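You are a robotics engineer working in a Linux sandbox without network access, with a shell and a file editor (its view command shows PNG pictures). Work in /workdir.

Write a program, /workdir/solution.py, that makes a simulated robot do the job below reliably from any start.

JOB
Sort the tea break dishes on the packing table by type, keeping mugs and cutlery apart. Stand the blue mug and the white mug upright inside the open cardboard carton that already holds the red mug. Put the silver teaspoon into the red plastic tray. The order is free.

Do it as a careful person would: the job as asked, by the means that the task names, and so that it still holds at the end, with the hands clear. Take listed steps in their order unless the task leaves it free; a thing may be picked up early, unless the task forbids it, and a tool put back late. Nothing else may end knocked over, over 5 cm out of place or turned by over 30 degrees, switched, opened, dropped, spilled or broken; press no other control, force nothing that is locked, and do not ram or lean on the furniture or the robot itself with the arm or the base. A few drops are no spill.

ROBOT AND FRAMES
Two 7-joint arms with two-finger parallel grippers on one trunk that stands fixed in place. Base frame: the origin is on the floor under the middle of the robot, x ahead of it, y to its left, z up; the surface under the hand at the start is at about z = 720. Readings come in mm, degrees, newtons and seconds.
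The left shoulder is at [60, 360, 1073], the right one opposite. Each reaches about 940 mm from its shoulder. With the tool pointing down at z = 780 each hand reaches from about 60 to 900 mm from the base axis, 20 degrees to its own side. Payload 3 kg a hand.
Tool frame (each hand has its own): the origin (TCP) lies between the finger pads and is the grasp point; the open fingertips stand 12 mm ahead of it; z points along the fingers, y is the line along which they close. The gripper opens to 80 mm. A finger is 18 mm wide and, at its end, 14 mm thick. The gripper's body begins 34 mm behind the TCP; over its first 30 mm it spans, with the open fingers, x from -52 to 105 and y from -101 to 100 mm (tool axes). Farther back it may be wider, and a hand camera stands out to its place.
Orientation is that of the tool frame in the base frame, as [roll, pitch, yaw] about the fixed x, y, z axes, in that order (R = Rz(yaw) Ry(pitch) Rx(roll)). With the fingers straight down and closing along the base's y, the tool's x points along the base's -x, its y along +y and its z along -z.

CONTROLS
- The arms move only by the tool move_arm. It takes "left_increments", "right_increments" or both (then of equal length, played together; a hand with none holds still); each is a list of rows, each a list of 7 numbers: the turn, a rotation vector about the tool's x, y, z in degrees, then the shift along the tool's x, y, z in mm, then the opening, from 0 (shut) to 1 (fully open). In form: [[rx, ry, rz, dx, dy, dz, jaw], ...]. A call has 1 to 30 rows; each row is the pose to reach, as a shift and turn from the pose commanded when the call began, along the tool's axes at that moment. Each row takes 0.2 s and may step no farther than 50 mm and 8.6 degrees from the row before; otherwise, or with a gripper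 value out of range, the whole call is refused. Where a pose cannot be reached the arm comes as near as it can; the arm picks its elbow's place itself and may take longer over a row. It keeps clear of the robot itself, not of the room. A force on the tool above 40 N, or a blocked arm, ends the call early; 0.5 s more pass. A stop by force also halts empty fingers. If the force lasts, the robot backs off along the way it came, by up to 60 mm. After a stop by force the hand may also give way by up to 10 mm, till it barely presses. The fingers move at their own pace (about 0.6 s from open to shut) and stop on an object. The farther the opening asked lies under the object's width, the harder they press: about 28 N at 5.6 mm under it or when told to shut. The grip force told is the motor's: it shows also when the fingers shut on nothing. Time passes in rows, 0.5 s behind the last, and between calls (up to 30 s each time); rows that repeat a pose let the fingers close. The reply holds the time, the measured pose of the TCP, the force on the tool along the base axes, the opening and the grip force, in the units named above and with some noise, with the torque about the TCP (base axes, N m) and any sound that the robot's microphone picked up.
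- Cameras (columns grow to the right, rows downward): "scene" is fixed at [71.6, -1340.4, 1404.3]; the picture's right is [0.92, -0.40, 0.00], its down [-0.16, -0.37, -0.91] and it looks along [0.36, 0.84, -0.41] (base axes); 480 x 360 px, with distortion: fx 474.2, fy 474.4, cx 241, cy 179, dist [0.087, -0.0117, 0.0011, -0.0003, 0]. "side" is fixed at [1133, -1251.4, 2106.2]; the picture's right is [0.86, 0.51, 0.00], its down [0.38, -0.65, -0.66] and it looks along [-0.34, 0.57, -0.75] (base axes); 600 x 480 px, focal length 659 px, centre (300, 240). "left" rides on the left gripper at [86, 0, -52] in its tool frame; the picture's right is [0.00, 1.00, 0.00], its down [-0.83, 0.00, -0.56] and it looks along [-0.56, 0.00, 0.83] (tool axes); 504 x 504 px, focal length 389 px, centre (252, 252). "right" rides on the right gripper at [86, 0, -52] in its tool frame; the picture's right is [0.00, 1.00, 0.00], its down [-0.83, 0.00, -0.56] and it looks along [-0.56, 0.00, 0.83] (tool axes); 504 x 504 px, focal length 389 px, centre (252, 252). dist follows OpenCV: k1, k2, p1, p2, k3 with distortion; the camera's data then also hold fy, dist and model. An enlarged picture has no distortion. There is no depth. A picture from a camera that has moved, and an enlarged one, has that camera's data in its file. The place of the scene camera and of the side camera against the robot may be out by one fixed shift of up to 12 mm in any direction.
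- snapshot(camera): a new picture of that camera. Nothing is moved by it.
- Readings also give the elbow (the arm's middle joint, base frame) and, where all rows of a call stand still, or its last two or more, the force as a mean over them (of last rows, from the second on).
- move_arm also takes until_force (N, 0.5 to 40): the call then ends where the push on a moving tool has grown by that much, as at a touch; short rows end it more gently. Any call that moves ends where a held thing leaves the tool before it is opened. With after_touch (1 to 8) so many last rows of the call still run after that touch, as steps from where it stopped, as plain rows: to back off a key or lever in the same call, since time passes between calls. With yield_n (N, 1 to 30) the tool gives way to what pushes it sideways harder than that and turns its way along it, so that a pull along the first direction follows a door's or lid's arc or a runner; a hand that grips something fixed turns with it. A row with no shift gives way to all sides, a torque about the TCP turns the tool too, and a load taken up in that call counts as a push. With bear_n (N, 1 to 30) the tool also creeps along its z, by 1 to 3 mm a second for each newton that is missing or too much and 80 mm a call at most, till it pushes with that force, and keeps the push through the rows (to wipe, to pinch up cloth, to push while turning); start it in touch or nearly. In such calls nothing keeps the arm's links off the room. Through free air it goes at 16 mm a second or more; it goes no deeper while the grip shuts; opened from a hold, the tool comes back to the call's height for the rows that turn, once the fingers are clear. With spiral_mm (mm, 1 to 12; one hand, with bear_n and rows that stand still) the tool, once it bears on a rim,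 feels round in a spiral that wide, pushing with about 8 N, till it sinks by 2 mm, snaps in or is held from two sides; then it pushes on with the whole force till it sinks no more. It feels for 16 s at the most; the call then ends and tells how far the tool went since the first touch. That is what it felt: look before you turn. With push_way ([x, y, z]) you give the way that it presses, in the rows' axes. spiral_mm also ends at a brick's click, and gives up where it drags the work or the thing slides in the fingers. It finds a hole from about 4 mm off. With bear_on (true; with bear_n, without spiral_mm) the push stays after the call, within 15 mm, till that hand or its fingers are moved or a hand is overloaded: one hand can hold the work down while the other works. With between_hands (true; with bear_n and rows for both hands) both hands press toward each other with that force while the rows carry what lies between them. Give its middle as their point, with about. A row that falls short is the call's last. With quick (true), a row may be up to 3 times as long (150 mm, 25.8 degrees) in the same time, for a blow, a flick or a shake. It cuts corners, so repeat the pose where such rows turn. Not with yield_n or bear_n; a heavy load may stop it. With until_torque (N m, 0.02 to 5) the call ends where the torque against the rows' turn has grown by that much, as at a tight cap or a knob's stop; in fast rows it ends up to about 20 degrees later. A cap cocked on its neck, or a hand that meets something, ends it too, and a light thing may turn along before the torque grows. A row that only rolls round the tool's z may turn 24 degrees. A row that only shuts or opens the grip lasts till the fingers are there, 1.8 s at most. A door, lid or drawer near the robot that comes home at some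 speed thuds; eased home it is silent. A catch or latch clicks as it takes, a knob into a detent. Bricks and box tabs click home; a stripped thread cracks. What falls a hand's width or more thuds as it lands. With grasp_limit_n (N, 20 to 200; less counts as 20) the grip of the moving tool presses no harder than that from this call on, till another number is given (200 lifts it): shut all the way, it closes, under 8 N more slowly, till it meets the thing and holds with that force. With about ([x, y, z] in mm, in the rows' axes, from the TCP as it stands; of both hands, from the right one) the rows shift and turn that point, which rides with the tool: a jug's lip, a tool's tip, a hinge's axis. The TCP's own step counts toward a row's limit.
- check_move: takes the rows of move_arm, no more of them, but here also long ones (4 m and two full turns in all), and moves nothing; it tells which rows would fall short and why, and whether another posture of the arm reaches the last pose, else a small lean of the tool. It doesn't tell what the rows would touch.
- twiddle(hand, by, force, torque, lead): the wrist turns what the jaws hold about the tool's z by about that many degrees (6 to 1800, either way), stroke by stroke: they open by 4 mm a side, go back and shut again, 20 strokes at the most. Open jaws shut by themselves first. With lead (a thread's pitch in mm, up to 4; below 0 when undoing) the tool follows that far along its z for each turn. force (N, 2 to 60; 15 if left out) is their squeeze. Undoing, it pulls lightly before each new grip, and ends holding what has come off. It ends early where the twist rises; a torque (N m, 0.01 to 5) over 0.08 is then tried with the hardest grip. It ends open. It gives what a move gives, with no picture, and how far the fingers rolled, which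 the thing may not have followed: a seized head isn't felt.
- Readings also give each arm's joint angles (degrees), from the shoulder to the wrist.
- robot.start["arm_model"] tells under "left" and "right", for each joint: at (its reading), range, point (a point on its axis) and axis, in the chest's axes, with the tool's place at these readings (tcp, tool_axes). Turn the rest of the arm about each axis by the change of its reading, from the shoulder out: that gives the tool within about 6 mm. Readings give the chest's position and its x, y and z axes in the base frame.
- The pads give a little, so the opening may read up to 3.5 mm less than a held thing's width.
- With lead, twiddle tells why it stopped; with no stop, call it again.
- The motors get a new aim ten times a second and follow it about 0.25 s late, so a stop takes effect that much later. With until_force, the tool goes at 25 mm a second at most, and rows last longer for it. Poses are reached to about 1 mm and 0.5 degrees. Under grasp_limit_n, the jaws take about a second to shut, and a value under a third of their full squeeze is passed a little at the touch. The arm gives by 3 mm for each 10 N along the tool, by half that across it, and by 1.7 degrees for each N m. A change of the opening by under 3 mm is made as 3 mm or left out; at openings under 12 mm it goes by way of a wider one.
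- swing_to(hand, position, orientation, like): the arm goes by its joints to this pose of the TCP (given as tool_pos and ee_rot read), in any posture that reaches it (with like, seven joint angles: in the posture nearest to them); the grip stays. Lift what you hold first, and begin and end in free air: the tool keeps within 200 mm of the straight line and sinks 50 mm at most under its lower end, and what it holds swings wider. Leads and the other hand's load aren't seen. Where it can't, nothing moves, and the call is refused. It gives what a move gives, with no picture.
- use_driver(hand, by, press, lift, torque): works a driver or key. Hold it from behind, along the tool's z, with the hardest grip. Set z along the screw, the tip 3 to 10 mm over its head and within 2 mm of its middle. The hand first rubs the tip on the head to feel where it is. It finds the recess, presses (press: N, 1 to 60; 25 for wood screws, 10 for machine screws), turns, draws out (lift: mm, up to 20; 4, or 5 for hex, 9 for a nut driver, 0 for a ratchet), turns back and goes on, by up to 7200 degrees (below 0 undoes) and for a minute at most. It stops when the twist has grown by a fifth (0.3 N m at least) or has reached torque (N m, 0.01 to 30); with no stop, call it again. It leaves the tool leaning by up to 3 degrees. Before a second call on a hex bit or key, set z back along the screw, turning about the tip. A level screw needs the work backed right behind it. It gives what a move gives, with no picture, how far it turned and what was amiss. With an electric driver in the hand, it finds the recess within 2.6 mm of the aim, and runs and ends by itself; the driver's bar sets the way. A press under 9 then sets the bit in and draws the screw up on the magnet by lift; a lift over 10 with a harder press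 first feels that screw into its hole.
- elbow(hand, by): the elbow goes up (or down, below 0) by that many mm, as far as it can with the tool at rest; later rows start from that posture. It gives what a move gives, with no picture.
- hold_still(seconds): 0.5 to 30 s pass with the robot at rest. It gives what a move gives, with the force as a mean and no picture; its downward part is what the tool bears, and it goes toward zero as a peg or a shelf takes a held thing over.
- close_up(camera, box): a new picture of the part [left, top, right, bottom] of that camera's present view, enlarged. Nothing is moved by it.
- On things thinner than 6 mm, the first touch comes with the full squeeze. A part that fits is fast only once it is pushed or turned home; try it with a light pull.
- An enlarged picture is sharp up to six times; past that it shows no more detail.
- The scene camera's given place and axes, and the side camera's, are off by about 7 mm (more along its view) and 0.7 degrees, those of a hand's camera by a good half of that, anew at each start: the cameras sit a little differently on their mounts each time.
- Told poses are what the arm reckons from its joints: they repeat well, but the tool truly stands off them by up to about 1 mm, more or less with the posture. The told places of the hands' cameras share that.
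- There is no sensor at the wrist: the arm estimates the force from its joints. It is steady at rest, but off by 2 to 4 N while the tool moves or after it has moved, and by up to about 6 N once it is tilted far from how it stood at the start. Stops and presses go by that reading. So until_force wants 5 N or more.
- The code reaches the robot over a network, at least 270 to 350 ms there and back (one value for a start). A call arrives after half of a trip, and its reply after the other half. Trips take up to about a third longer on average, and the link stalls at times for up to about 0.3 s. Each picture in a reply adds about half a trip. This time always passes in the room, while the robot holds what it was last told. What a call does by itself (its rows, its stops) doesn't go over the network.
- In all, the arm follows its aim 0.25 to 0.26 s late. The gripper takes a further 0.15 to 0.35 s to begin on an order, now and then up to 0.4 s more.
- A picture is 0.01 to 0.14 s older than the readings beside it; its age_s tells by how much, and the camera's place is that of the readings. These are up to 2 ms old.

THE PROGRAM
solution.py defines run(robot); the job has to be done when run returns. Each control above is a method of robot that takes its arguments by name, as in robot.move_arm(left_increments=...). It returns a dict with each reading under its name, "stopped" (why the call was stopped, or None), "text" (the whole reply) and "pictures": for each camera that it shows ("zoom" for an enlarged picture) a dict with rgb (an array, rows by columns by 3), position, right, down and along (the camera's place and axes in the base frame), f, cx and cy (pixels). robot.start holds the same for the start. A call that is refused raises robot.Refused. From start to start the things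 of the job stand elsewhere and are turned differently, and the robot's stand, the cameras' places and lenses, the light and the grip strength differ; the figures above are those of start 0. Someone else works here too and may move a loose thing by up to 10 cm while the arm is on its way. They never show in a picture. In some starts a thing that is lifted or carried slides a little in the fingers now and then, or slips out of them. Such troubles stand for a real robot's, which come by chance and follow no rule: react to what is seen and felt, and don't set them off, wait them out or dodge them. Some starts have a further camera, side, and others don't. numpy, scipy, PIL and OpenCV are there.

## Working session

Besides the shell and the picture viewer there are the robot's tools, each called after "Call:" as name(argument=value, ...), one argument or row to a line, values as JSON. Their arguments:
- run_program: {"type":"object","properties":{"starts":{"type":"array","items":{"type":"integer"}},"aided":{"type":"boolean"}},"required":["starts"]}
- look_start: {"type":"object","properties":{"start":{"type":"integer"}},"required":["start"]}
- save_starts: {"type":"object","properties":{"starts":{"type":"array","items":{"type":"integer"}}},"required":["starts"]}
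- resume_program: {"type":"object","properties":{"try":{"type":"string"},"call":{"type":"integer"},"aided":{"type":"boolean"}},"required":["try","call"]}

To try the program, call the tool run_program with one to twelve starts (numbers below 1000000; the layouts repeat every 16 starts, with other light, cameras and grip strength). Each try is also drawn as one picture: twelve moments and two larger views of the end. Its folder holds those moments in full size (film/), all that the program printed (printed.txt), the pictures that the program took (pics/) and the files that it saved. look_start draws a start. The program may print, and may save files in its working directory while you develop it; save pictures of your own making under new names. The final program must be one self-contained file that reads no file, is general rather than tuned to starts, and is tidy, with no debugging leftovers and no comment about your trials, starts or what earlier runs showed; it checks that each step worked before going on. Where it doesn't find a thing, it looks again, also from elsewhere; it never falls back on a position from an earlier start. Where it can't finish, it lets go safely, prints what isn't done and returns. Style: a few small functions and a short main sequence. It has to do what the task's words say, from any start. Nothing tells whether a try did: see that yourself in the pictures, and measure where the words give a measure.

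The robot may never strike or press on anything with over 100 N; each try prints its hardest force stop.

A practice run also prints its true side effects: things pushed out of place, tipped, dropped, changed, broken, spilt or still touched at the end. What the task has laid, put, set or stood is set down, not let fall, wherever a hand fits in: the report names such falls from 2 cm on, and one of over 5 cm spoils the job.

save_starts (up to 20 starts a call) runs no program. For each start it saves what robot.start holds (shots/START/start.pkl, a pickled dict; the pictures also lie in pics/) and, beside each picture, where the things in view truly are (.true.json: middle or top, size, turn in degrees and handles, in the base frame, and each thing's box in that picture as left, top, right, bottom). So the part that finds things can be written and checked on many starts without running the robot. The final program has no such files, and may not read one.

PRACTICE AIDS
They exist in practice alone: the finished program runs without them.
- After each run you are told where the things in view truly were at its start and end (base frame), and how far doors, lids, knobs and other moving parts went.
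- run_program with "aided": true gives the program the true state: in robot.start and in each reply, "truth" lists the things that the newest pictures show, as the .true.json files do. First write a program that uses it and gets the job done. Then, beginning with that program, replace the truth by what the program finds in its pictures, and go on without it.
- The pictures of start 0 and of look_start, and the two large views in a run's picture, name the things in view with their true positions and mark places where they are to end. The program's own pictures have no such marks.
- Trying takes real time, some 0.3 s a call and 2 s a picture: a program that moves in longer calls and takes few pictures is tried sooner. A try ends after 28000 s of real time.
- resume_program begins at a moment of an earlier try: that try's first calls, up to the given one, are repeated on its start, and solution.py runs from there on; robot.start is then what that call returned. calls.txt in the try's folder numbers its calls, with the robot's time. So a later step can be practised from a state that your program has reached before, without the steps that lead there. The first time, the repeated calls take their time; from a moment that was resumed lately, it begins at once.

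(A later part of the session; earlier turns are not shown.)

Call:
run_program(
  starts=[55,56,57,58,59,60,61,62,63,64,65,66],
)

```text
start 55: the program ran to its end; ended at 384 s after 147 calls; force stops 0; side effects: none; picture: runs/023_start55/film.png
truly, at the start (base frame, mm): mug middle [330.0, -247.0, 767.0], turned -168.0 degrees; open carton top [570.0, 217.0, 724.0], turned -98.0 degrees; mug middle [508.0, -281.0, 767.0], turned -132.0 degrees; teaspoon middle [501.0, -130.0, 727.0], turned -156.0 degrees; reject tray top [615.0, -503.0, 724.0], turned 3.0 degrees; wide carton second end flap middle [533.0, -44.0, 941.0], turned to 135.3 degrees (shut 0.0, open 120.0); wide carton first long flap middle [383.0, 243.0, 957.0], turned to 120.1 degrees (shut 0.0, open 120.0); wide carton middle [570.0, 217.0, 805.0], turned -98.0 degrees; wide carton second long flap middle [791.0, 186.0, 904.0], turned to 170.7 degrees (shut 0.0, open 120.0); mug middle [636.0, 311.0, 771.0], turned -90.0 degrees; reject tray middle [615.0, -503.0, 755.0], turned 3.0 degrees; shallow carton first long flap middle [780.0, -444.0, 897.0], turned to 160.6 degrees (shut 0.0, open 120.0); wide carton first end flap middle [607.0, 478.0, 941.0], turned to 135.3 degrees (shut 0.0, open 120.0)
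truly, at the end (base frame, mm): mug middle [557.0, 203.0, 771.0], turned -140.0 degrees; open carton top [570.0, 217.0, 724.0], turned -98.0 degrees; mug middle [541.0, 105.0, 771.0], turned -144.0 degrees; teaspoon middle [616.0, -502.0, 731.0], turned -44.0 degrees; reject tray top [615.0, -503.0, 724.0], turned 3.0 degrees
truly, parts that move: wide carton second end flap turns from 0 (shut) to 120 (open) degrees: 135.3 at the start, 135.3 to 135.3 on the way, 135.3 at the end; wide carton first long flap turns from 0 (shut) to 120 (open) degrees: 120.1 at the start, 120.1 to 120.2 on the way, 120.2 at the end; wide carton second long flap turns from 0 (shut) to 120 (open) degrees: 170.7 at the start, 170.7 to 170.8 on the way, 170.8 at the end; shallow carton first long flap turns from 0 (shut) to 120 (open) degrees: 160.6 at the start, 160.6 to 160.6 on the way, 160.6 at the end; wide carton first end flap turns from 0 (shut) to 120 (open) degrees: 135.3 at the start, 135.3 to 135.3 on the way, 135.3 at the end; shallow carton second end flap turns from 0 (shut) to 120 (open) degrees: 150.4 at the start, 150.4 to 150.4 on the way, 150.4 at the end
blue: placed
white: placed
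spoon: slipped
spoon: placed

start 56: the program ran to its end; ended at 367 s after 145 calls; force stops 0; side effects: none; picture: runs/023_start56/film.png
truly, at the start (base frame, mm): mug middle [509.0, 37.0, 767.0], turned 155.0 degrees; open carton top [620.0, 433.0, 724.0], turned -98.0 degrees; mug middle [675.0, -18.0, 767.0], turned -56.0 degrees; teaspoon middle [400.0, 123.0, 727.0], turned -90.0 degrees; reject tray top [671.0, -287.0, 724.0], turned -107.0 degrees; wide carton first long flap middle [433.0, 459.0, 957.0], turned to 120.1 degrees (shut 0.0, open 120.0); wide carton second end flap middle [583.0, 172.0, 941.0], turned to 135.3 degrees (shut 0.0, open 120.0); shallow carton first long flap middle [830.0, -228.0, 897.0], turned to 160.6 degrees (shut 0.0, open 120.0); reject tray middle [671.0, -287.0, 755.0], turned -107.0 degrees; wide carton middle [620.0, 433.0, 805.0], turned -98.0 degrees; wide carton second long flap middle [841.0, 402.0, 904.0], turned to 170.7 degrees (shut 0.0, open 120.0); mug middle [686.0, 527.0, 771.0], turned -90.0 degrees
truly, at the end (base frame, mm): mug middle [603.0, 426.0, 771.0], turned -161.0 degrees; open carton top [620.0, 433.0, 724.0], turned -98.0 degrees; mug middle [620.0, 287.0, 771.0], turned -156.0 degrees; teaspoon middle [687.0, -286.0, 731.0], turned -152.0 degrees; reject tray top [671.0, -287.0, 724.0], turned -107.0 degrees; wide carton first end flap middle [657.0, 694.0, 941.0], turned to 135.3 degrees (shut 0.0, open 120.0)
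truly, parts that move: wide carton first long flap turns from 0 (shut) to 120 (open) degrees: 120.1 at the start, 120.1 to 120.2 on the way, 120.2 at the end; wide carton second end flap turns from 0 (shut) to 120 (open) degrees: 135.3 at the start, 135.3 to 135.3 on the way, 135.3 at the end; shallow carton first long flap turns from 0 (shut) to 120 (open) degrees: 160.6 at the start, 160.6 to 160.6 on the way, 160.6 at the end; wide carton second long flap turns from 0 (shut) to 120 (open) degrees: 170.7 at the start, 170.7 to 170.8 on the way, 170.8 at the end; wide carton first end flap turns from 0 (shut) to 120 (open) degrees: 135.3 at the start, 135.3 to 135.3 on the way, 135.3 at the end; shallow carton first end flap turns from 0 (shut) to 120 (open) degrees: 150.4 at the start, 150.4 to 150.4 on the way, 150.4 at the end; shallow carton second end flap turns from 0 (shut) to 120 (open) degrees: 150.4 at the start, 150.4 to 150.4 on the way, 150.4 at the end
blue: placed
white: placed
spoon: slipped
spoon: placed

start 57: the program ran to its end; ended at 448 s after 175 calls; force stops 0; side effects: none; picture: runs/023_start57/film.png
truly, at the start (base frame, mm): mug middle [384.0, 8.0, 767.0], turned 109.0 degrees; open carton top [570.0, 481.0, 724.0], turned -98.0 degrees; mug middle [538.0, 41.0, 767.0], turned -114.0 degrees; teaspoon middle [350.0, 171.0, 727.0], turned -90.0 degrees; reject tray top [548.0, -452.0, 724.0], turned -34.0 degrees; wide carton second end flap middle [533.0, 219.0, 941.0], turned to 135.3 degrees (shut 0.0, open 120.0); shallow carton first long flap middle [780.0, -180.0, 897.0], turned to 160.6 degrees (shut 0.0, open 120.0); wide carton first long flap middle [383.0, 507.0, 957.0], turned to 120.1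 degrees (shut 0.0, open 120.0); wide carton middle [570.0, 481.0, 805.0], turned -98.0 degrees; wide carton second long flap middle [791.0, 450.0, 904.0], turned to 170.7 degrees (shut 0.0, open 120.0); reject tray middle [548.0, -452.0, 755.0], turned -34.0 degrees; mug middle [636.0, 575.0, 771.0], turned -90.0 degrees; shallow carton middle [1000.0, -199.0, 795.0], turned -95.0 degrees
truly, at the end (base frame, mm): mug middle [566.0, 493.0, 771.0], turned 118.0 degrees; open carton top [570.0, 481.0, 724.0], turned -98.0 degrees; mug middle [535.0, 373.0, 771.0], turned -40.0 degrees; teaspoon middle [551.0, -447.0, 731.0], turned -76.0 degrees; reject tray top [548.0, -452.0, 724.0], turned -34.0 degrees; wide carton first end flap middle [607.0, 742.0, 941.0], turned to 135.3 degrees (shut 0.0, open 120.0); wide carton first long flap middle [383.0, 507.0, 957.0], turned to 120.1 degrees (shut 0.0, open 120.0)
truly, parts that move: wide carton second end flap turns from 0 (shut) to 120 (open) degrees: 135.3 at the start, 135.3 to 135.3 on the way, 135.3 at the end; shallow carton first long flap turns from 0 (shut) to 120 (open) degrees: 160.6 at the start, 160.6 to 160.6 on the way, 160.6 at the end; wide carton first long flap turns from 0 (shut) to 120 (open) degrees: 120.1 at the start, 120.1 to 120.1 on the way, 120.1 at the end; wide carton second long flap turns from 0 (shut) to 120 (open) degrees: 170.7 at the start, 170.7 to 170.7 on the way, 170.7 at the end; wide carton first end flap turns from 0 (shut) to 120 (open) degrees: 135.3 at the start, 135.3 to 135.3 on the way, 135.3 at the end; shallow carton second end flap turns from 0 (shut) to 120 (open) degrees: 150.4 at the start, 150.4 to 150.4 on the way, 150.4 at the end
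blue: placed
white: placed
spoon: slipped
spoon: slipped
spoon: placed

start 58: the program ran to its end; ended at 509 s after 197 calls; force stops 0; side effects: none; picture: runs/023_start58/film.png
truly, at the start (base frame, mm): mug middle [335.0, -356.0, 767.0], turned 9.0 degrees; open carton top [520.0, 237.0, 724.0], turned -98.0 degrees; mug middle [530.0, -88.0, 767.0], turned 99.0 degrees; teaspoon middle [375.0, -106.0, 727.0], turned 38.0 degrees; reject tray top [321.0, -655.0, 724.0], turned -6.0 degrees; wide carton second end flap middle [483.0, -24.0, 941.0], turned to 135.3 degrees (shut 0.0, open 120.0); wide carton second long flap middle [741.0, 206.0, 904.0], turned to 170.7 degrees (shut 0.0, open 120.0); shallow carton first long flap middle [730.0, -424.0, 897.0], turned to 160.6 degrees (shut 0.0, open 120.0); reject tray middle [321.0, -655.0, 755.0], turned -6.0 degrees; shallow carton first end flap middle [973.0, -179.0, 905.0], turned to 150.4 degrees (shut 0.0, open 120.0); wide carton middle [520.0, 237.0, 805.0], turned -98.0 degrees; mug middle [586.0, 331.0, 771.0], turned -90.0 degrees; wide carton first long flap middle [333.0, 263.0, 957.0], turned to 120.1 degrees (shut 0.0, open 120.0)
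truly, at the end (base frame, mm): mug middle [492.0, 176.0, 771.0], turned 0.0 degrees; open carton top [520.0, 237.0, 724.0], turned -98.0 degrees; mug middle [508.0, 267.0, 771.0], turned -165.0 degrees; teaspoon middle [323.0, -653.0, 731.0], turned -141.0 degrees; reject tray top [321.0, -655.0, 724.0], turned -6.0 degrees
truly, parts that move: wide carton second end flap turns from 0 (shut) to 120 (open) degrees: 135.3 at the start, 135.3 to 135.3 on the way, 135.3 at the end; wide carton second long flap turns from 0 (shut) to 120 (open) degrees: 170.7 at the start, 170.7 to 170.8 on the way, 170.8 at the end; shallow carton first long flap turns from 0 (shut) to 120 (open) degrees: 160.6 at the start, 160.6 to 160.6 on the way, 160.6 at the end; shallow carton first end flap turns from 0 (shut) to 120 (open) degrees: 150.4 at the start, 150.4 to 150.4 on the way, 150.4 at the end; wide carton first long flap turns from 0 (shut) to 120 (open) degrees: 120.1 at the start, 120.1 to 120.2 on the way, 120.2 at the end; wide carton first end flap turns from 0 (shut) to 120 (open) degrees: 135.3 at the start, 135.3 to 135.3 on the way, 135.3 at the end
blue: failed
blue: placed
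white: placed
white: placed
spoon: placed
spoon: placed

start 59: the program ran to its end; ended at 433 s after 168 calls; force stops 0; side effects: none; picture: runs/023_start59/film.png
truly, at the start (base frame, mm): mug middle [504.0, -263.0, 767.0], turned -179.0 degrees; open carton top [635.0, 280.0, 724.0], turned -98.0 degrees; mug middle [691.0, -51.0, 767.0], turned 6.0 degrees; teaspoon middle [342.0, -57.0, 727.0], turned 85.0 degrees; reject tray top [632.0, -591.0, 724.0], turned -121.0 degrees; wide carton second end flap middle [598.0, 19.0, 941.0], turned to 135.3 degrees (shut 0.0, open 120.0); wide carton first long flap middle [448.0, 306.0, 957.0], turned to 120.1 degrees (shut 0.0, open 120.0); wide carton middle [635.0, 280.0, 805.0], turned -98.0 degrees; reject tray middle [632.0, -591.0, 755.0], turned -121.0 degrees; shallow carton first long flap middle [845.0, -381.0, 897.0], turned to 160.6 degrees (shut 0.0, open 120.0); wide carton second long flap middle [856.0, 249.0, 904.0], turned to 170.7 degrees (shut 0.0, open 120.0); mug middle [701.0, 374.0, 771.0], turned -90.0 degrees
truly, at the end (base frame, mm): mug middle [648.0, 251.0, 771.0], turned 162.0 degrees; open carton top [635.0, 280.0, 724.0], turned -98.0 degrees; mug middle [564.0, 194.0, 771.0], turned 161.0 degrees; teaspoon middle [629.0, -568.0, 731.0], turned 102.0 degrees; reject tray top [632.0, -591.0, 724.0], turned -121.0 degrees
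truly, parts that move: wide carton second end flap turns from 0 (shut) to 120 (open) degrees: 135.3 at the start, 135.3 to 135.3 on the way, 135.3 at the end; wide carton first long flap turns from 0 (shut) to 120 (open) degrees: 120.1 at the start, 120.1 to 120.2 on the way, 120.2 at the end; shallow carton first long flap turns from 0 (shut) to 120 (open) degrees: 160.6 at the start, 160.6 to 160.6 on the way, 160.6 at the end; wide carton second long flap turns from 0 (shut) to 120 (open) degrees: 170.7 at the start, 170.7 to 170.8 on the way, 170.8 at the end; wide carton first end flap turns from 0 (shut) to 120 (open) degrees: 135.3 at the start, 135.3 to 135.3 on the way, 135.3 at the end; shallow carton first end flap turns from 0 (shut) to 120 (open) degrees: 150.4 at the start, 150.4 to 150.4 on the way, 150.4 at the end; shallow carton second end flap turns from 0 (shut) to 120 (open) degrees: 150.4 at the start, 150.4 to 150.4 on the way, 150.4 at the end
blue: failed
blue: placed
white: placed
white: placed
spoon: placed

start 60: the program ran to its end; ended at 315 s after 118 calls; force stops 0; side effects: none; picture: runs/023_start60/film.png
truly, at the start (base frame, mm): mug middle [383.0, -269.0, 767.0], turned 120.0 degrees; open carton top [570.0, 212.0, 724.0], turned -98.0 degrees; mug middle [529.0, -323.0, 767.0], turned 107.0 degrees; teaspoon middle [357.0, -123.0, 727.0], turned -39.0 degrees; reject tray top [494.0, -522.0, 724.0], turned 81.0 degrees; wide carton second end flap middle [533.0, -49.0, 941.0], turned to 135.3 degrees (shut 0.0, open 120.0); wide carton first long flap middle [383.0, 238.0, 957.0], turned to 120.1 degrees (shut 0.0, open 120.0); wide carton middle [570.0, 212.0, 805.0], turned -98.0 degrees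; wide carton second long flap middle [791.0, 181.0, 904.0], turned to 170.7 degrees (shut 0.0, open 120.0); reject tray middle [494.0, -522.0, 755.0], turned 81.0 degrees; mug middle [636.0, 306.0, 771.0], turned -90.0 degrees; shallow carton first long flap middle [780.0, -449.0, 897.0], turned to 160.6 degrees (shut 0.0, open 120.0)
truly, at the end (base frame, mm): mug middle [587.0, 183.0, 771.0], turned 145.0 degrees; open carton top [570.0, 212.0, 724.0], turned -98.0 degrees; mug middle [569.0, 68.0, 771.0], turned -164.0 degrees; teaspoon middle [491.0, -522.0, 731.0], turned 51.0 degrees; reject tray top [494.0, -522.0, 724.0], turned 81.0 degrees
truly, parts that move: wide carton second end flap turns from 0 (shut) to 120 (open) degrees: 135.3 at the start, 135.3 to 135.3 on the way, 135.3 at the end; wide carton first long flap turns from 0 (shut) to 120 (open) degrees: 120.1 at the start, 120.1 to 120.2 on the way, 120.2 at the end; wide carton second long flap turns from 0 (shut) to 120 (open) degrees: 170.7 at the start, 170.7 to 170.8 on the way, 170.8 at the end; shallow carton first long flap turns from 0 (shut) to 120 (open) degrees: 160.6 at the start, 160.6 to 160.6 on the way, 160.6 at the end; wide carton first end flap turns from 0 (shut) to 120 (open) degrees: 135.3 at the start, 135.3 to 135.3 on the way, 135.3 at the end
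blue: placed
white: placed
spoon: placed

start 61: the program ran to its end; ended at 365 s after 150 calls; force stops 0; side effects: none; picture: runs/023_start61/film.png
truly, at the start (base frame, mm): mug middle [327.0, -315.0, 767.0], turned -90.0 degrees; open carton top [520.0, 142.0, 724.0], turned -98.0 degrees; mug middle [549.0, -191.0, 767.0], turned 7.0 degrees; teaspoon middle [431.0, -269.0, 727.0], turned 99.0 degrees; reject tray top [422.0, -545.0, 724.0], turned -154.0 degrees; wide carton second end flap middle [483.0, -119.0, 941.0], turned to 135.3 degrees (shut 0.0, open 120.0); reject tray middle [422.0, -545.0, 755.0], turned -154.0 degrees; wide carton first long flap middle [333.0, 168.0, 957.0], turned to 120.1 degrees (shut 0.0, open 120.0); shallow carton first long flap middle [730.0, -519.0, 897.0], turned to 160.6 degrees (shut 0.0, open 120.0); wide carton middle [520.0, 142.0, 805.0], turned -98.0 degrees; wide carton second long flap middle [741.0, 111.0, 904.0], turned to 170.7 degrees (shut 0.0, open 120.0); mug middle [586.0, 236.0, 771.0], turned -90.0 degrees
truly, at the end (base frame, mm): mug middle [558.0, 85.0, 771.0], turned 48.0 degrees; open carton top [520.0, 142.0, 724.0], turned -98.0 degrees; mug middle [474.0, 196.0, 771.0], turned 131.0 degrees; teaspoon middle [398.0, -535.0, 731.0], turned 161.0 degrees; reject tray top [422.0, -545.0, 724.0], turned -154.0 degrees
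truly, parts that move: wide carton second end flap turns from 0 (shut) to 120 (open) degrees: 135.3 at the start, 135.3 to 135.3 on the way, 135.3 at the end; wide carton first long flap turns from 0 (shut) to 120 (open) degrees: 120.1 at the start, 120.1 to 120.2 on the way, 120.2 at the end; shallow carton first long flap turns from 0 (shut) to 120 (open) degrees: 160.6 at the start, 160.6 to 160.6 on the way, 160.6 at the end; wide carton second long flap turns from 0 (shut) to 120 (open) degrees: 170.7 at the start, 170.7 to 170.8 on the way, 170.8 at the end; wide carton first end flap turns from 0 (shut) to 120 (open) degrees: 135.3 at the start, 135.3 to 135.3 on the way, 135.3 at the end; shallow carton first end flap turns from 0 (shut) to 120 (open) degrees: 150.4 at the start, 150.4 to 150.4 on the way, 150.4 at the end
blue: placed
white: placed
white: placed
spoon: placed

start 62: the program ran to its end; ended at 432 s after 169 calls; force stops 0; side effects: none; picture: runs/023_start62/film.png
truly, at the start (base frame, mm): mug middle [415.0, -114.0, 767.0], turned 171.0 degrees; open carton top [727.0, 330.0, 724.0], turned -98.0 degrees; mug middle [642.0, 21.0, 767.0], turned -168.0 degrees; teaspoon middle [423.0, 46.0, 727.0], turned -27.0 degrees; reject tray top [515.0, -396.0, 724.0], turned -171.0 degrees; wide carton first long flap middle [540.0, 356.0, 957.0], turned to 120.1 degrees (shut 0.0, open 120.0); wide carton second end flap middle [690.0, 68.0, 941.0], turned to 135.3 degrees (shut 0.0, open 120.0); reject tray middle [515.0, -396.0, 755.0], turned -171.0 degrees; wide carton middle [727.0, 330.0, 805.0], turned -98.0 degrees; shallow carton first long flap middle [937.0, -331.0, 897.0], turned to 160.6 degrees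 (shut 0.0, open 120.0); wide carton first end flap middle [764.0, 591.0, 941.0], turned to 135.3 degrees (shut 0.0, open 120.0); mug middle [793.0, 424.0, 771.0], turned -90.0 degrees
truly, at the end (base frame, mm): mug middle [761.0, 241.0, 771.0], turned -69.0 degrees; open carton top [727.0, 330.0, 724.0], turned -98.0 degrees; mug middle [702.0, 347.0, 771.0], turned 51.0 degrees; teaspoon middle [512.0, -392.0, 731.0], turned -36.0 degrees; reject tray top [515.0, -396.0, 724.0], turned -171.0 degrees
truly, parts that move: wide carton first long flap turns from 0 (shut) to 120 (open) degrees: 120.1 at the start, 120.1 to 120.2 on the way, 120.2 at the end; wide carton second end flap turns from 0 (shut) to 120 (open) degrees: 135.3 at the start, 135.3 to 135.3 on the way, 135.3 at the end; shallow carton first long flap turns from 0 (shut) to 120 (open) degrees: 160.6 at the start, 160.6 to 160.6 on the way, 160.6 at the end; wide carton first end flap turns from 0 (shut) to 120 (open) degrees: 135.3 at the start, 135.3 to 135.3 on the way, 135.3 at the end; wide carton second long flap turns from 0 (shut) to 120 (open) degrees: 170.7 at the start, 170.7 to 170.8 on the way, 170.8 at the end
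blue: failed
blue: placed
white: placed
white: placed
spoon: placed

start 63: the program ran to its end; ended at 374 s after 147 calls; force stops 0; side effects: none; picture: runs/023_start63/film.png
truly, at the start (base frame, mm): mug middle [352.0, -89.0, 767.0], turned -75.0 degrees; open carton top [570.0, 376.0, 724.0], turned -98.0 degrees; mug middle [539.0, 5.0, 767.0], turned -47.0 degrees; teaspoon middle [374.0, 16.0, 727.0], turned -11.0 degrees; reject tray top [616.0, -444.0, 724.0], turned 55.0 degrees; wide carton second end flap middle [533.0, 115.0, 941.0], turned to 135.3 degrees (shut 0.0, open 120.0); wide carton second long flap middle [791.0, 345.0, 904.0], turned to 170.7 degrees (shut 0.0, open 120.0); wide carton middle [570.0, 376.0, 805.0], turned -98.0 degrees; wide carton first long flap middle [383.0, 402.0, 957.0], turned to 120.1 degrees (shut 0.0, open 120.0); shallow carton first long flap middle [780.0, -285.0, 897.0], turned to 160.6 degrees (shut 0.0, open 120.0); mug middle [636.0, 470.0, 771.0], turned -90.0 degrees; reject tray middle [616.0, -444.0, 755.0], turned 55.0 degrees
truly, at the end (base frame, mm): mug middle [587.0, 370.0, 771.0], turned -9.0 degrees; open carton top [570.0, 376.0, 724.0], turned -98.0 degrees; mug middle [607.0, 272.0, 771.0], turned 18.0 degrees; teaspoon middle [601.0, -462.0, 731.0], turned -81.0 degrees; reject tray top [616.0, -444.0, 724.0], turned 55.0 degrees; wide carton first end flap middle [607.0, 637.0, 941.0], turned to 135.3 degrees (shut 0.0, open 120.0)
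truly, parts that move: wide carton second end flap turns from 0 (shut) to 120 (open) degrees: 135.3 at the start, 135.3 to 135.3 on the way, 135.3 at the end; wide carton second long flap turns from 0 (shut) to 120 (open) degrees: 170.7 at the start, 170.7 to 170.8 on the way, 170.8 at the end; wide carton first long flap turns from 0 (shut) to 120 (open) degrees: 120.1 at the start, 120.1 to 120.2 on the way, 120.2 at the end; shallow carton first long flap turns from 0 (shut) to 120 (open) degrees: 160.6 at the start, 160.6 to 160.6 on the way, 160.6 at the end; wide carton first end flap turns from 0 (shut) to 120 (open) degrees: 135.3 at the start, 135.3 to 135.3 on the way, 135.3 at the end; shallow carton second end flap turns from 0 (shut) to 120 (open) degrees: 150.4 at the start, 150.4 to 150.4 on the way, 150.4 at the end
blue: placed
white: placed
white: placed
spoon: placed

start 64: the program ran to its end; ended at 311 s after 119 calls; force stops 0; side effects: none; picture: runs/023_start64/film.png
truly, at the start (base frame, mm): mug middle [392.0, -235.0, 767.0], turned -36.0 degrees; open carton top [570.0, 308.0, 724.0], turned -98.0 degrees; mug middle [615.0, -240.0, 767.0], turned -27.0 degrees; teaspoon middle [562.0, 6.0, 727.0], turned 45.0 degrees; reject tray top [563.0, -469.0, 724.0], turned 57.0 degrees; wide carton second end flap middle [533.0, 46.0, 941.0], turned to 135.3 degrees (shut 0.0, open 120.0); wide carton second long flap middle [791.0, 277.0, 904.0], turned to 170.7 degrees (shut 0.0, open 120.0); reject tray middle [563.0, -469.0, 755.0], turned 57.0 degrees; wide carton middle [570.0, 308.0, 805.0], turned -98.0 degrees; shallow carton first long flap middle [780.0, -353.0, 897.0], turned to 160.6 degrees (shut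 0.0, open 120.0); wide carton first long flap middle [383.0, 334.0, 957.0], turned to 120.1 degrees (shut 0.0, open 120.0); mug middle [636.0, 402.0, 771.0], turned -90.0 degrees
truly, at the end (base frame, mm): mug middle [566.0, 324.0, 771.0], turned 114.0 degrees; open carton top [570.0, 308.0, 724.0], turned -98.0 degrees; mug middle [603.0, 157.0, 771.0], turned -37.0 degrees; teaspoon middle [571.0, -502.0, 731.0], turned -79.0 degrees; reject tray top [563.0, -469.0, 724.0], turned 57.0 degrees
truly, parts that move: wide carton second end flap turns from 0 (shut) to 120 (open) degrees: 135.3 at the start, 135.3 to 135.3 on the way, 135.3 at the end; wide carton second long flap turns from 0 (shut) to 120 (open) degrees: 170.7 at the start, 170.7 to 170.8 on the way, 170.8 at the end; shallow carton first long flap turns from 0 (shut) to 120 (open) degrees: 160.6 at the start, 160.6 to 160.6 on the way, 160.6 at the end; wide carton first long flap turns from 0 (shut) to 120 (open) degrees: 120.1 at the start, 120.1 to 120.2 on the way, 120.2 at the end; shallow carton second end flap turns from 0 (shut) to 120 (open) degrees: 150.4 at the start, 150.4 to 150.4 on the way, 150.4 at the end
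blue: placed
white: placed
spoon: placed

start 65: the program ran to its end; ended at 389 s after 146 calls; force stops 0; side effects: none; picture: runs/023_start65/film.png
truly, at the start (base frame, mm): mug middle [461.0, -44.0, 767.0], turned 156.0 degrees; open carton top [570.0, 395.0, 724.0], turned -98.0 degrees; mug middle [608.0, -120.0, 767.0], turned 0.0 degrees; teaspoon middle [350.0, 85.0, 727.0], turned -90.0 degrees; reject tray top [400.0, -456.0, 724.0], turned 125.0 degrees; wide carton second end flap middle [533.0, 133.0, 941.0], turned to 135.3 degrees (shut 0.0, open 120.0); shallow carton first long flap middle [780.0, -266.0, 897.0], turned to 160.6 degrees (shut 0.0, open 120.0); wide carton second long flap middle [791.0, 364.0, 904.0], turned to 170.7 degrees (shut 0.0, open 120.0); wide carton middle [570.0, 395.0, 805.0], turned -98.0 degrees; wide carton first long flap middle [383.0, 421.0, 957.0], turned to 120.1 degrees (shut 0.0, open 120.0); reject tray middle [400.0, -456.0, 755.0], turned 125.0 degrees; mug middle [636.0, 489.0, 771.0], turned -90.0 degrees
truly, at the end (base frame, mm): mug middle [552.0, 386.0, 771.0], turned -153.0 degrees; open carton top [570.0, 395.0, 724.0], turned -98.0 degrees; mug middle [598.0, 245.0, 771.0], turned -35.0 degrees; teaspoon middle [393.0, -454.0, 731.0], turned 171.0 degrees; reject tray top [400.0, -456.0, 724.0], turned 125.0 degrees; wide carton first end flap middle [607.0, 656.0, 941.0], turned to 135.3 degrees (shut 0.0, open 120.0)
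truly, parts that move: wide carton second end flap turns from 0 (shut) to 120 (open) degrees: 135.3 at the start, 135.3 to 135.3 on the way, 135.3 at the end; shallow carton first long flap turns from 0 (shut) to 120 (open) degrees: 160.6 at the start, 160.6 to 160.6 on the way, 160.6 at the end; wide carton second long flap turns from 0 (shut) to 120 (open) degrees: 170.7 at the start, 170.7 to 170.8 on the way, 170.8 at the end; wide carton first long flap turns from 0 (shut) to 120 (open) degrees: 120.1 at the start, 120.1 to 120.2 on the way, 120.2 at the end; wide carton first end flap turns from 0 (shut) to 120 (open) degrees: 135.3 at the start, 135.3 to 135.3 on the way, 135.3 at the end
blue: placed
white: placed
spoon: placed
spoon: placed

start 66: the program ran to its end; ended at 382 s after 147 calls; force stops 0; side effects: none; picture: runs/023_start66/film.png
truly, at the start (base frame, mm): mug middle [353.0, -196.0, 767.0], turned 20.0 degrees; open carton top [647.0, 280.0, 724.0], turned -98.0 degrees; mug middle [567.0, -66.0, 767.0], turned -117.0 degrees; teaspoon middle [400.0, -87.0, 727.0], turned 170.0 degrees; reject tray top [494.0, -623.0, 724.0], turned 74.0 degrees; wide carton second end flap middle [610.0, 19.0, 941.0], turned to 135.3 degrees (shut 0.0, open 120.0); wide carton first long flap middle [460.0, 306.0, 957.0], turned to 120.1 degrees (shut 0.0, open 120.0); wide carton middle [647.0, 280.0, 805.0], turned -98.0 degrees; wide carton second long flap middle [868.0, 249.0, 904.0], turned to 170.7 degrees (shut 0.0, open 120.0); reject tray middle [494.0, -623.0, 755.0], turned 74.0 degrees; mug middle [713.0, 374.0, 771.0], turned -90.0 degrees
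truly, at the end (base frame, mm): mug middle [642.0, 294.0, 771.0], turned 111.0 degrees; open carton top [647.0, 280.0, 724.0], turned -98.0 degrees; mug middle [687.0, 169.0, 771.0], turned -8.0 degrees; teaspoon middle [491.0, -623.0, 731.0], turned 29.0 degrees; reject tray top [494.0, -623.0, 724.0], turned 74.0 degrees
truly, parts that move: wide carton second end flap turns from 0 (shut) to 120 (open) degrees: 135.3 at the start, 135.3 to 135.3 on the way, 135.3 at the end; wide carton first long flap turns from 0 (shut) to 120 (open) degrees: 120.1 at the start, 120.1 to 120.2 on the way, 120.2 at the end; wide carton second long flap turns from 0 (shut) to 120 (open) degrees: 170.7 at the start, 170.7 to 170.8 on the way, 170.8 at the end; wide carton first end flap turns from 0 (shut) to 120 (open) degrees: 135.3 at the start, 135.3 to 135.3 on the way, 135.3 at the end; shallow carton first long flap turns from 0 (shut) to 120 (open) degrees: 160.6 at the start, 160.6 to 160.6 on the way, 160.6 at the end
blue: placed
white: placed
white: placed
spoon: placed
```

```bash
cd /workdir; cat tmp/slides.py | head -40; python tmp/slides.py 023; cat tmp/sum.sh; for s in 55 56 57; do echo == $s; tmp/sum.sh 023_start$s | cut -c1-220; done
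```

```text
import re,sys,glob
for f in sorted(sum([glob.glob(f'runs/{a}_*/trace.txt') for a in sys.argv[1:]],[])):
    print(f.split('/')[1],end=': '); plan=None; ws=[]; last=None
    for l in open(f):
        m=re.search(r'plan_move -> (\w+).* pick \[(.*?)\].*place \[(.*?)\]',l)
        if m: plan=(eval(m[2]),eval(m[3])); ws=[]
        m=re.match(r'\d+ move_ \w [\d.]+ \[(.*?)\] w ([\d.]+) ([\d.]+)',l)
        if m and plan:
            z=eval(m[1])[2]; w=float(m[2])
            if w<20: ws.append(w); last=(z,float(m[3]))
            elif ws:
                print(f"[{'spoon' if plan[0][2]<760 else 'mug'} p{plan[0][4]} w{ws[0]}->{ws[-1]} F{last[1]:.0f} "+(f"dz {last[0]-plan[1][2]:.0f}]" if ws[-1]>0.5 else f"LOST z{last[0]:.0f}]"),end=' '); ws=[]
    print()
023_start55: [mug p0 w5.7->5.5 F36 dz 2] [mug p0 w6.1->5.9 F36 dz 1] [spoon p10 w4.4->0.0 F29 LOST z842] [spoon p10 w6.1->6.1 F36 dz 0] 
023_start56: [mug p10 w6.2->5.9 F43 dz 2] [mug p0 w5.5->4.7 F43 dz 3] [spoon p-20 w5.9->0.0 F33 LOST z755] [spoon p-10 w5.9->5.5 F43 dz -0] 
023_start57: [mug p0 w5.9->5.3 F23 dz 12] [mug p0 w5.6->4.5 F23 dz 2] [spoon p-20 w6.2->0.0 F18 LOST z756] [spoon p0 w5.9->0.0 F18 LOST z754] [spoon p0 w5.9->5.9 F23 dz 0] 
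023_start58: [mug p-10 w5.8->5.8 F32 dz 2] [mug p30 w5.8->5.8 F32 dz 2] [mug p0 w4.9->4.9 F32 dz 1] [spoon p0 w7.0->7.0 F32 dz -0] [spoon p0 w6.4->6.4 F32 dz 0] 
023_start59: [mug p0 w5.9->5.9 F24 dz 1] [mug p-30 w5.9->5.7 F25 dz 2] [mug p0 w5.9->5.9 F24 dz 2] [spoon p0 w6.2->6.4 F24 dz -0] 
023_start60: [mug p0 w5.7->5.7 F27 dz 2] [mug p0 w6.0->5.7 F27 dz 2] [spoon p20 w6.6->6.6 F28 dz 0] 
023_start61: [mug p0 w5.2->4.3 F38 dz 8] [mug p-40 w6.1->5.8 F37 dz 8] [mug p0 w4.3->4.3 F37 dz 1] [spoon p10 w5.5->5.5 F37 dz -0] 
023_start62: [mug p0 w5.9->5.9 F41 dz 1] [mug p-30 w6.2->6.2 F41 dz 2] [mug p10 w5.5->5.5 F41 dz 1] [spoon p0 w5.9->5.9 F41 dz 0] 
023_start63: [mug p0 w5.4->5.1 F36 dz 1] [mug p-10 w5.4->5.4 F36 dz 2] [mug p0 w5.8->5.8 F36 dz 1] [spoon p20 w6.1->6.1 F36 dz -0] 
023_start64: [mug p0 w5.9->5.9 F32 dz 1] [mug p0 w5.9->5.9 F32 dz 1] [spoon p20 w5.9->5.9 F32 dz -0] 
023_start65: [mug p0 w5.2->5.2 F24 dz 2] [mug p0 w5.9->5.9 F24 dz 2] [spoon p-10 w5.2->5.2 F24 dz -0] [spoon p0 w6.3->6.3 F24 dz 0] 
023_start66: [mug p0 w6.0->6.0 F43 dz 2] [mug p-20 w5.6->5.6 F43 dz 2] [mug p10 w6.0->6.0 F43 dz 2] [spoon p10 w6.0->6.0 F42 dz 0] 
#!/bin/sh
for d in "$@"; do echo "== $d"; grep -E "^  (plan|find_rim|find_handle|take -> F|set_down -> F)|stopped|short|heard|REFUS" runs/$d/trace.txt | grep -v "changed by as much\|changed by as\|force on the tool ch" | sed -E 's/ F \[[^]]*\]//; s/ hov \[[^]]*\]//; s/ \([0-9]+s\)//' | cut -c1-170; done
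== 55
== 023_start55
  plan_move -> left blue cost 13 way 5 pick [345, -282, 786, 357, 0, 0] place [582, 182, 790, 382, 0, 0]
  find_rim -> blue[348, -244]@-168
  plan_move -> right white cost 56 way 5 pick [544, -242, 786, 498, 0, 0] place [584, 137, 790, 487, 0, 0]
  find_rim -> white[523, -271]@-132
  plan_move -> right spoon cost 154 way 4 pick [492, -133, 734, 204, 10, 0] place [615, -503, 738, 138, 10, 0]
  find_handle -> spoon[493, -136]@24
98 move_ r 263.4 [519.7, -217.9, 842.2] w 0.0 28.7 stopped in row 4 (right hand): the held thing left the tool; the commanded 
  plan_move -> right spoon cost 51 way 4 pick [425, -252, 734, 408, 10, 0] place [605, -493, 738, 318, 10, 0]
  find_handle -> spoon[436, -242]@-132
== 56
== 023_start56
  plan_move -> left blue cost 25 way 5 pick [504, 0, 791, 321, 10, 0] place [625, 398, 795, 367, 10, 0]
  find_rim -> blue[528, 28]@156
  plan_move -> left white cost 58 way 5 pick [650, -35, 786, 693, 0, 0] place [610, 317, 790, 592, 0, 0]
  find_rim -> white[660, -3]@-57
  plan_move -> right spoon cost 114 way 4 pick [402, 134, 735, 90, -20, 0] place [690, -282, 739, 28, -20, 0]
  find_handle -> spoon[398, 119]@90
96 move_ r 250.1 [478.9, 23.7, 755.4] w 0.0 33.1 stopped in row 6 (right hand): the held thing left the tool; the commanded 
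  plan_move -> right spoon cost 68 way 4 pick [450, 77, 734, 78, -10, 0] place [691, -282, 738, 28, -10, 0]
  find_handle -> spoon[442, 63]@78
== 57
== 023_start57
  plan_move -> left blue cost 9 way 5 pick [400, -43, 786, 378, 0, 0] place [586, 444, 790, 382, 0, 0]
  find_rim -> blue[392, -7]@108
  plan_move -> left white cost 50 way 5 pick [567, 25, 786, 216, 0, 0] place [553, 397, 790, 292, 0, 0]
  find_rim -> white[549, 56]@-114
  plan_move -> right spoon cost 113 way 4 pick [354, 182, 735, 90, -20, 0] place [542, -436, 739, 101, -20, 0]
  find_handle -> spoon[349, 167]@90
96 move_ r 257.7 [453.3, -150.3, 756.1] w 0.0 18.0 stopped in row 14 (right hand): the held thing left the tool; the commanded
  plan_move -> right spoon cost 52 way 4 pick [445, -118, 733, 96, 0, 0] place [542, -436, 737, 101, 0, 0]
  find_handle -> spoon[448, -133]@96
124 move_ r 328.6 [455.2, -149.4, 753.5] w 0.0 18.5 stopped in row 2 (right hand): the held thing left the tool; the commanded 
  plan_move -> right spoon cost 53 way 4 pick [444, -136, 733, 90, 0, 0] place [542, -437, 737, 101, 0, 0]
  find_handle -> spoon[444, -151]@90
173 swing_to REFUSED it found no way there; nothing moved
```

View /workdir/runs/023_start57/film.png

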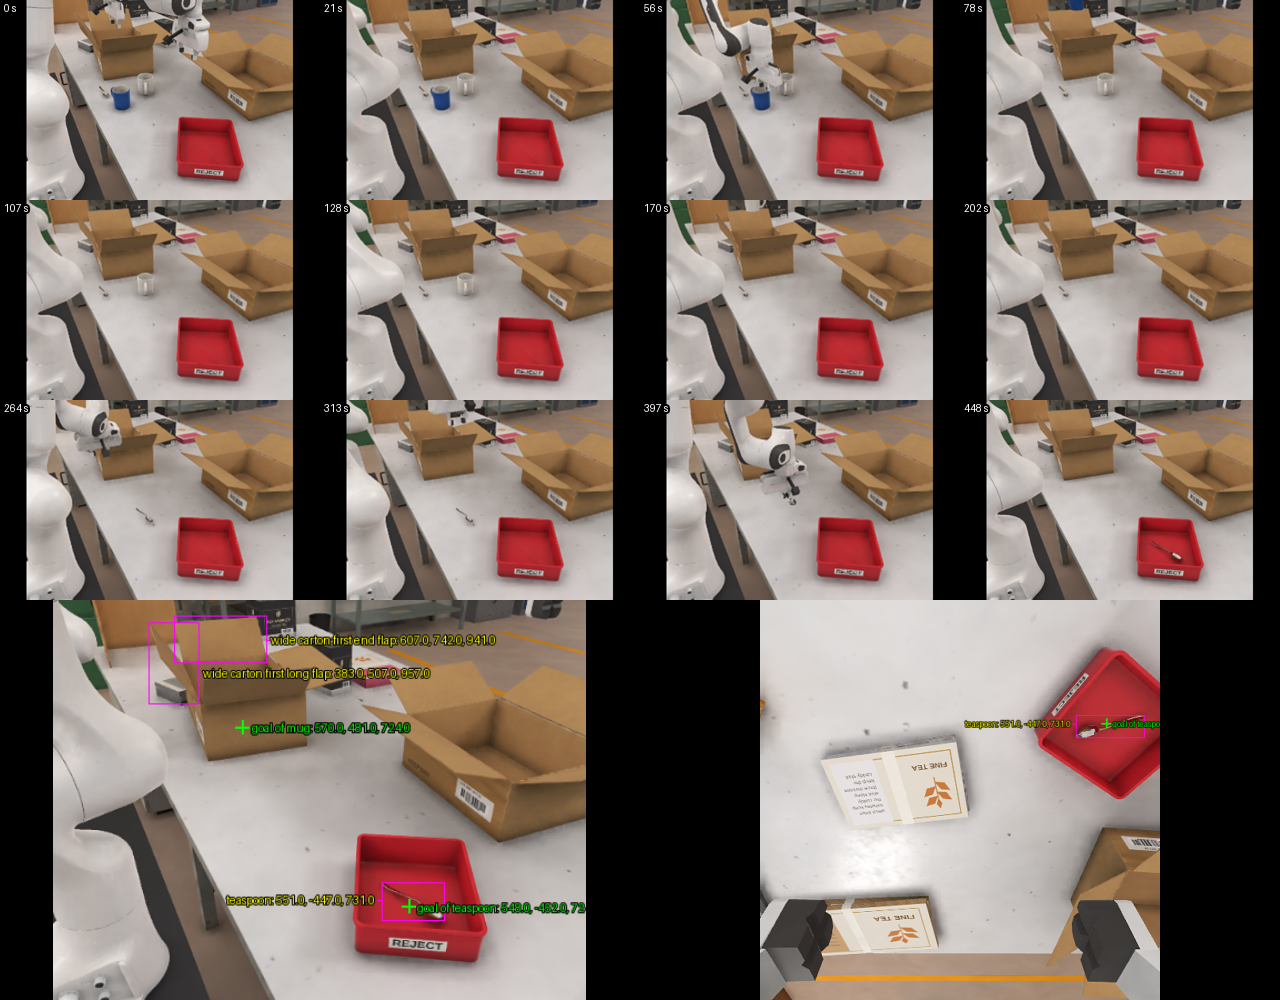

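```bash
cd /workdir; for s in 58 59 62; do echo == $s; grep -E "^  (find_things|plan_move|find_rim|take|perform)" runs/023_start$s/trace.txt | head -9 | cut -c1-200; done; ./build.sh final; awk 'length>120 {print FILENAME":"FNR": "length}' src/head.py src/vision.py src/plan.py src/main.py | tr '\n' ' '
```

```text
== 58
  find_things -> red[590, 346]@-90 blue[321, -356]@9 white[538, -104]@99 carton[520, 236]@82 carton[951, -441]@85 tray[324, -653]@174 spoon[384, -100]@-138 (15s)
  plan_move -> left blue cost 42 way 5 pick [334, -322, 786, -21, 0, 0] hov [334, -322, 896, -21, 0, 0] place [534, 198, 790, 22, 0, 0] (6s)
  find_rim -> blue[256, -316]@9 (0s)
  take -> False (20s)
  perform -> failed (35s)
  find_things -> red[590, 346]@-90 blue[258, -312]@9 white[538, -103]@102 carton[520, 236]@82 carton[952, -441]@85 tray[324, -653]@174 spoon[384, -100]@-138 (5s)
  plan_move -> left blue cost 38 way 5 pick [252, -275, 791, 189, -10, 0] hov [271, -272, 899, 189, -10, 0] place [478, 211, 795, 172, -10, 0] (3s)
  find_rim -> blue[258, -314]@9 (0s)
  take -> True (42s)
== 59
  find_things -> red[696, 396]@-90 blue[520, -260]@-180 white[674, -50]@6 carton[631, 285]@82 carton[1060, -398]@85 tray[635, -590]@59 spoon[339, -46]@-90 (13s)
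  plan_move -> left blue cost 17 way 5 pick [502, -228, 786, 390, 0, 0] hov [502, -228, 896, 390, 0, 0] place [647, 246, 790, 382, 0, 0] (7s)
  find_rim -> blue[563, -203]@-180 (0s)
  take -> False (20s)
  perform -> failed (36s)
  find_things -> red[696, 396]@-90 blue[561, -204]@177 white[674, -50]@6 carton[631, 286]@82 carton[1057, -398]@84 tray[635, -590]@59 spoon[339, -49]@-90 (6s)
  plan_move -> left blue cost 26 way 5 pick [541, -235, 786, 327, 0, 0] hov [521, -200, 896, 327, 0, 0] place [636, 224, 790, 307, 0, 0] (5s)
  find_rim -> blue[564, -207]@177 (0s)
  take -> True (46s)
== 62
  find_things -> red[799, 437]@-90 blue[432, -116]@171 white[658, 27]@-168 carton[727, 327]@82 carton[1157, -353]@85 tray[515, -395]@9 spoon[426, 44]@150 (11s)
  plan_move -> left blue cost 12 way 5 pick [469, -122, 786, 261, 0, 0] hov [469, -122, 896, 261, 0, 0] place [741, 289, 790, 382, 0, 0] (7s)
  find_rim -> None (0s)
  take -> False (19s)
  perform -> failed (33s)
  find_things -> red[800, 437]@-90 blue[409, -213]@171 white[658, 27]@-168 carton[727, 328]@82 carton[1208, -354]@-4 tray[515, -395]@9 spoon[426, 44]@150 (12s)
  plan_move -> left blue cost 14 way 5 pick [446, -219, 786, 261, 0, 0] hov [446, -219, 896, 261, 0, 0] place [741, 289, 790, 382, 0, 0] (5s)
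  find_rim -> blue[410, -210]@171 (0s)
  take -> True (46s)
887 solution.py
src/vision.py:55: 121 src/vision.py:57: 123 src/vision.py:203: 125 src/vision.py:205: 127 src/vision.py:220: 122 src/vision.py:255: 121 src/plan.py:16: 125 src/plan.py:58: 121 src/plan.py:74: 122 src/plan.py:115: 122 src/plan.py:137: 128 src/plan.py:138: 121 src/plan.py:205: 128 src/plan.py:208: 123 src/plan.py:224: 129 src/plan.py:240: 121 src/plan.py:249: 125 src/plan.py:254: 126 src/plan.py:303: 124 src/main.py:65: 122 src/main.py:170: 126 src/main.py:183: 129 src/main.py:212: 130 
```

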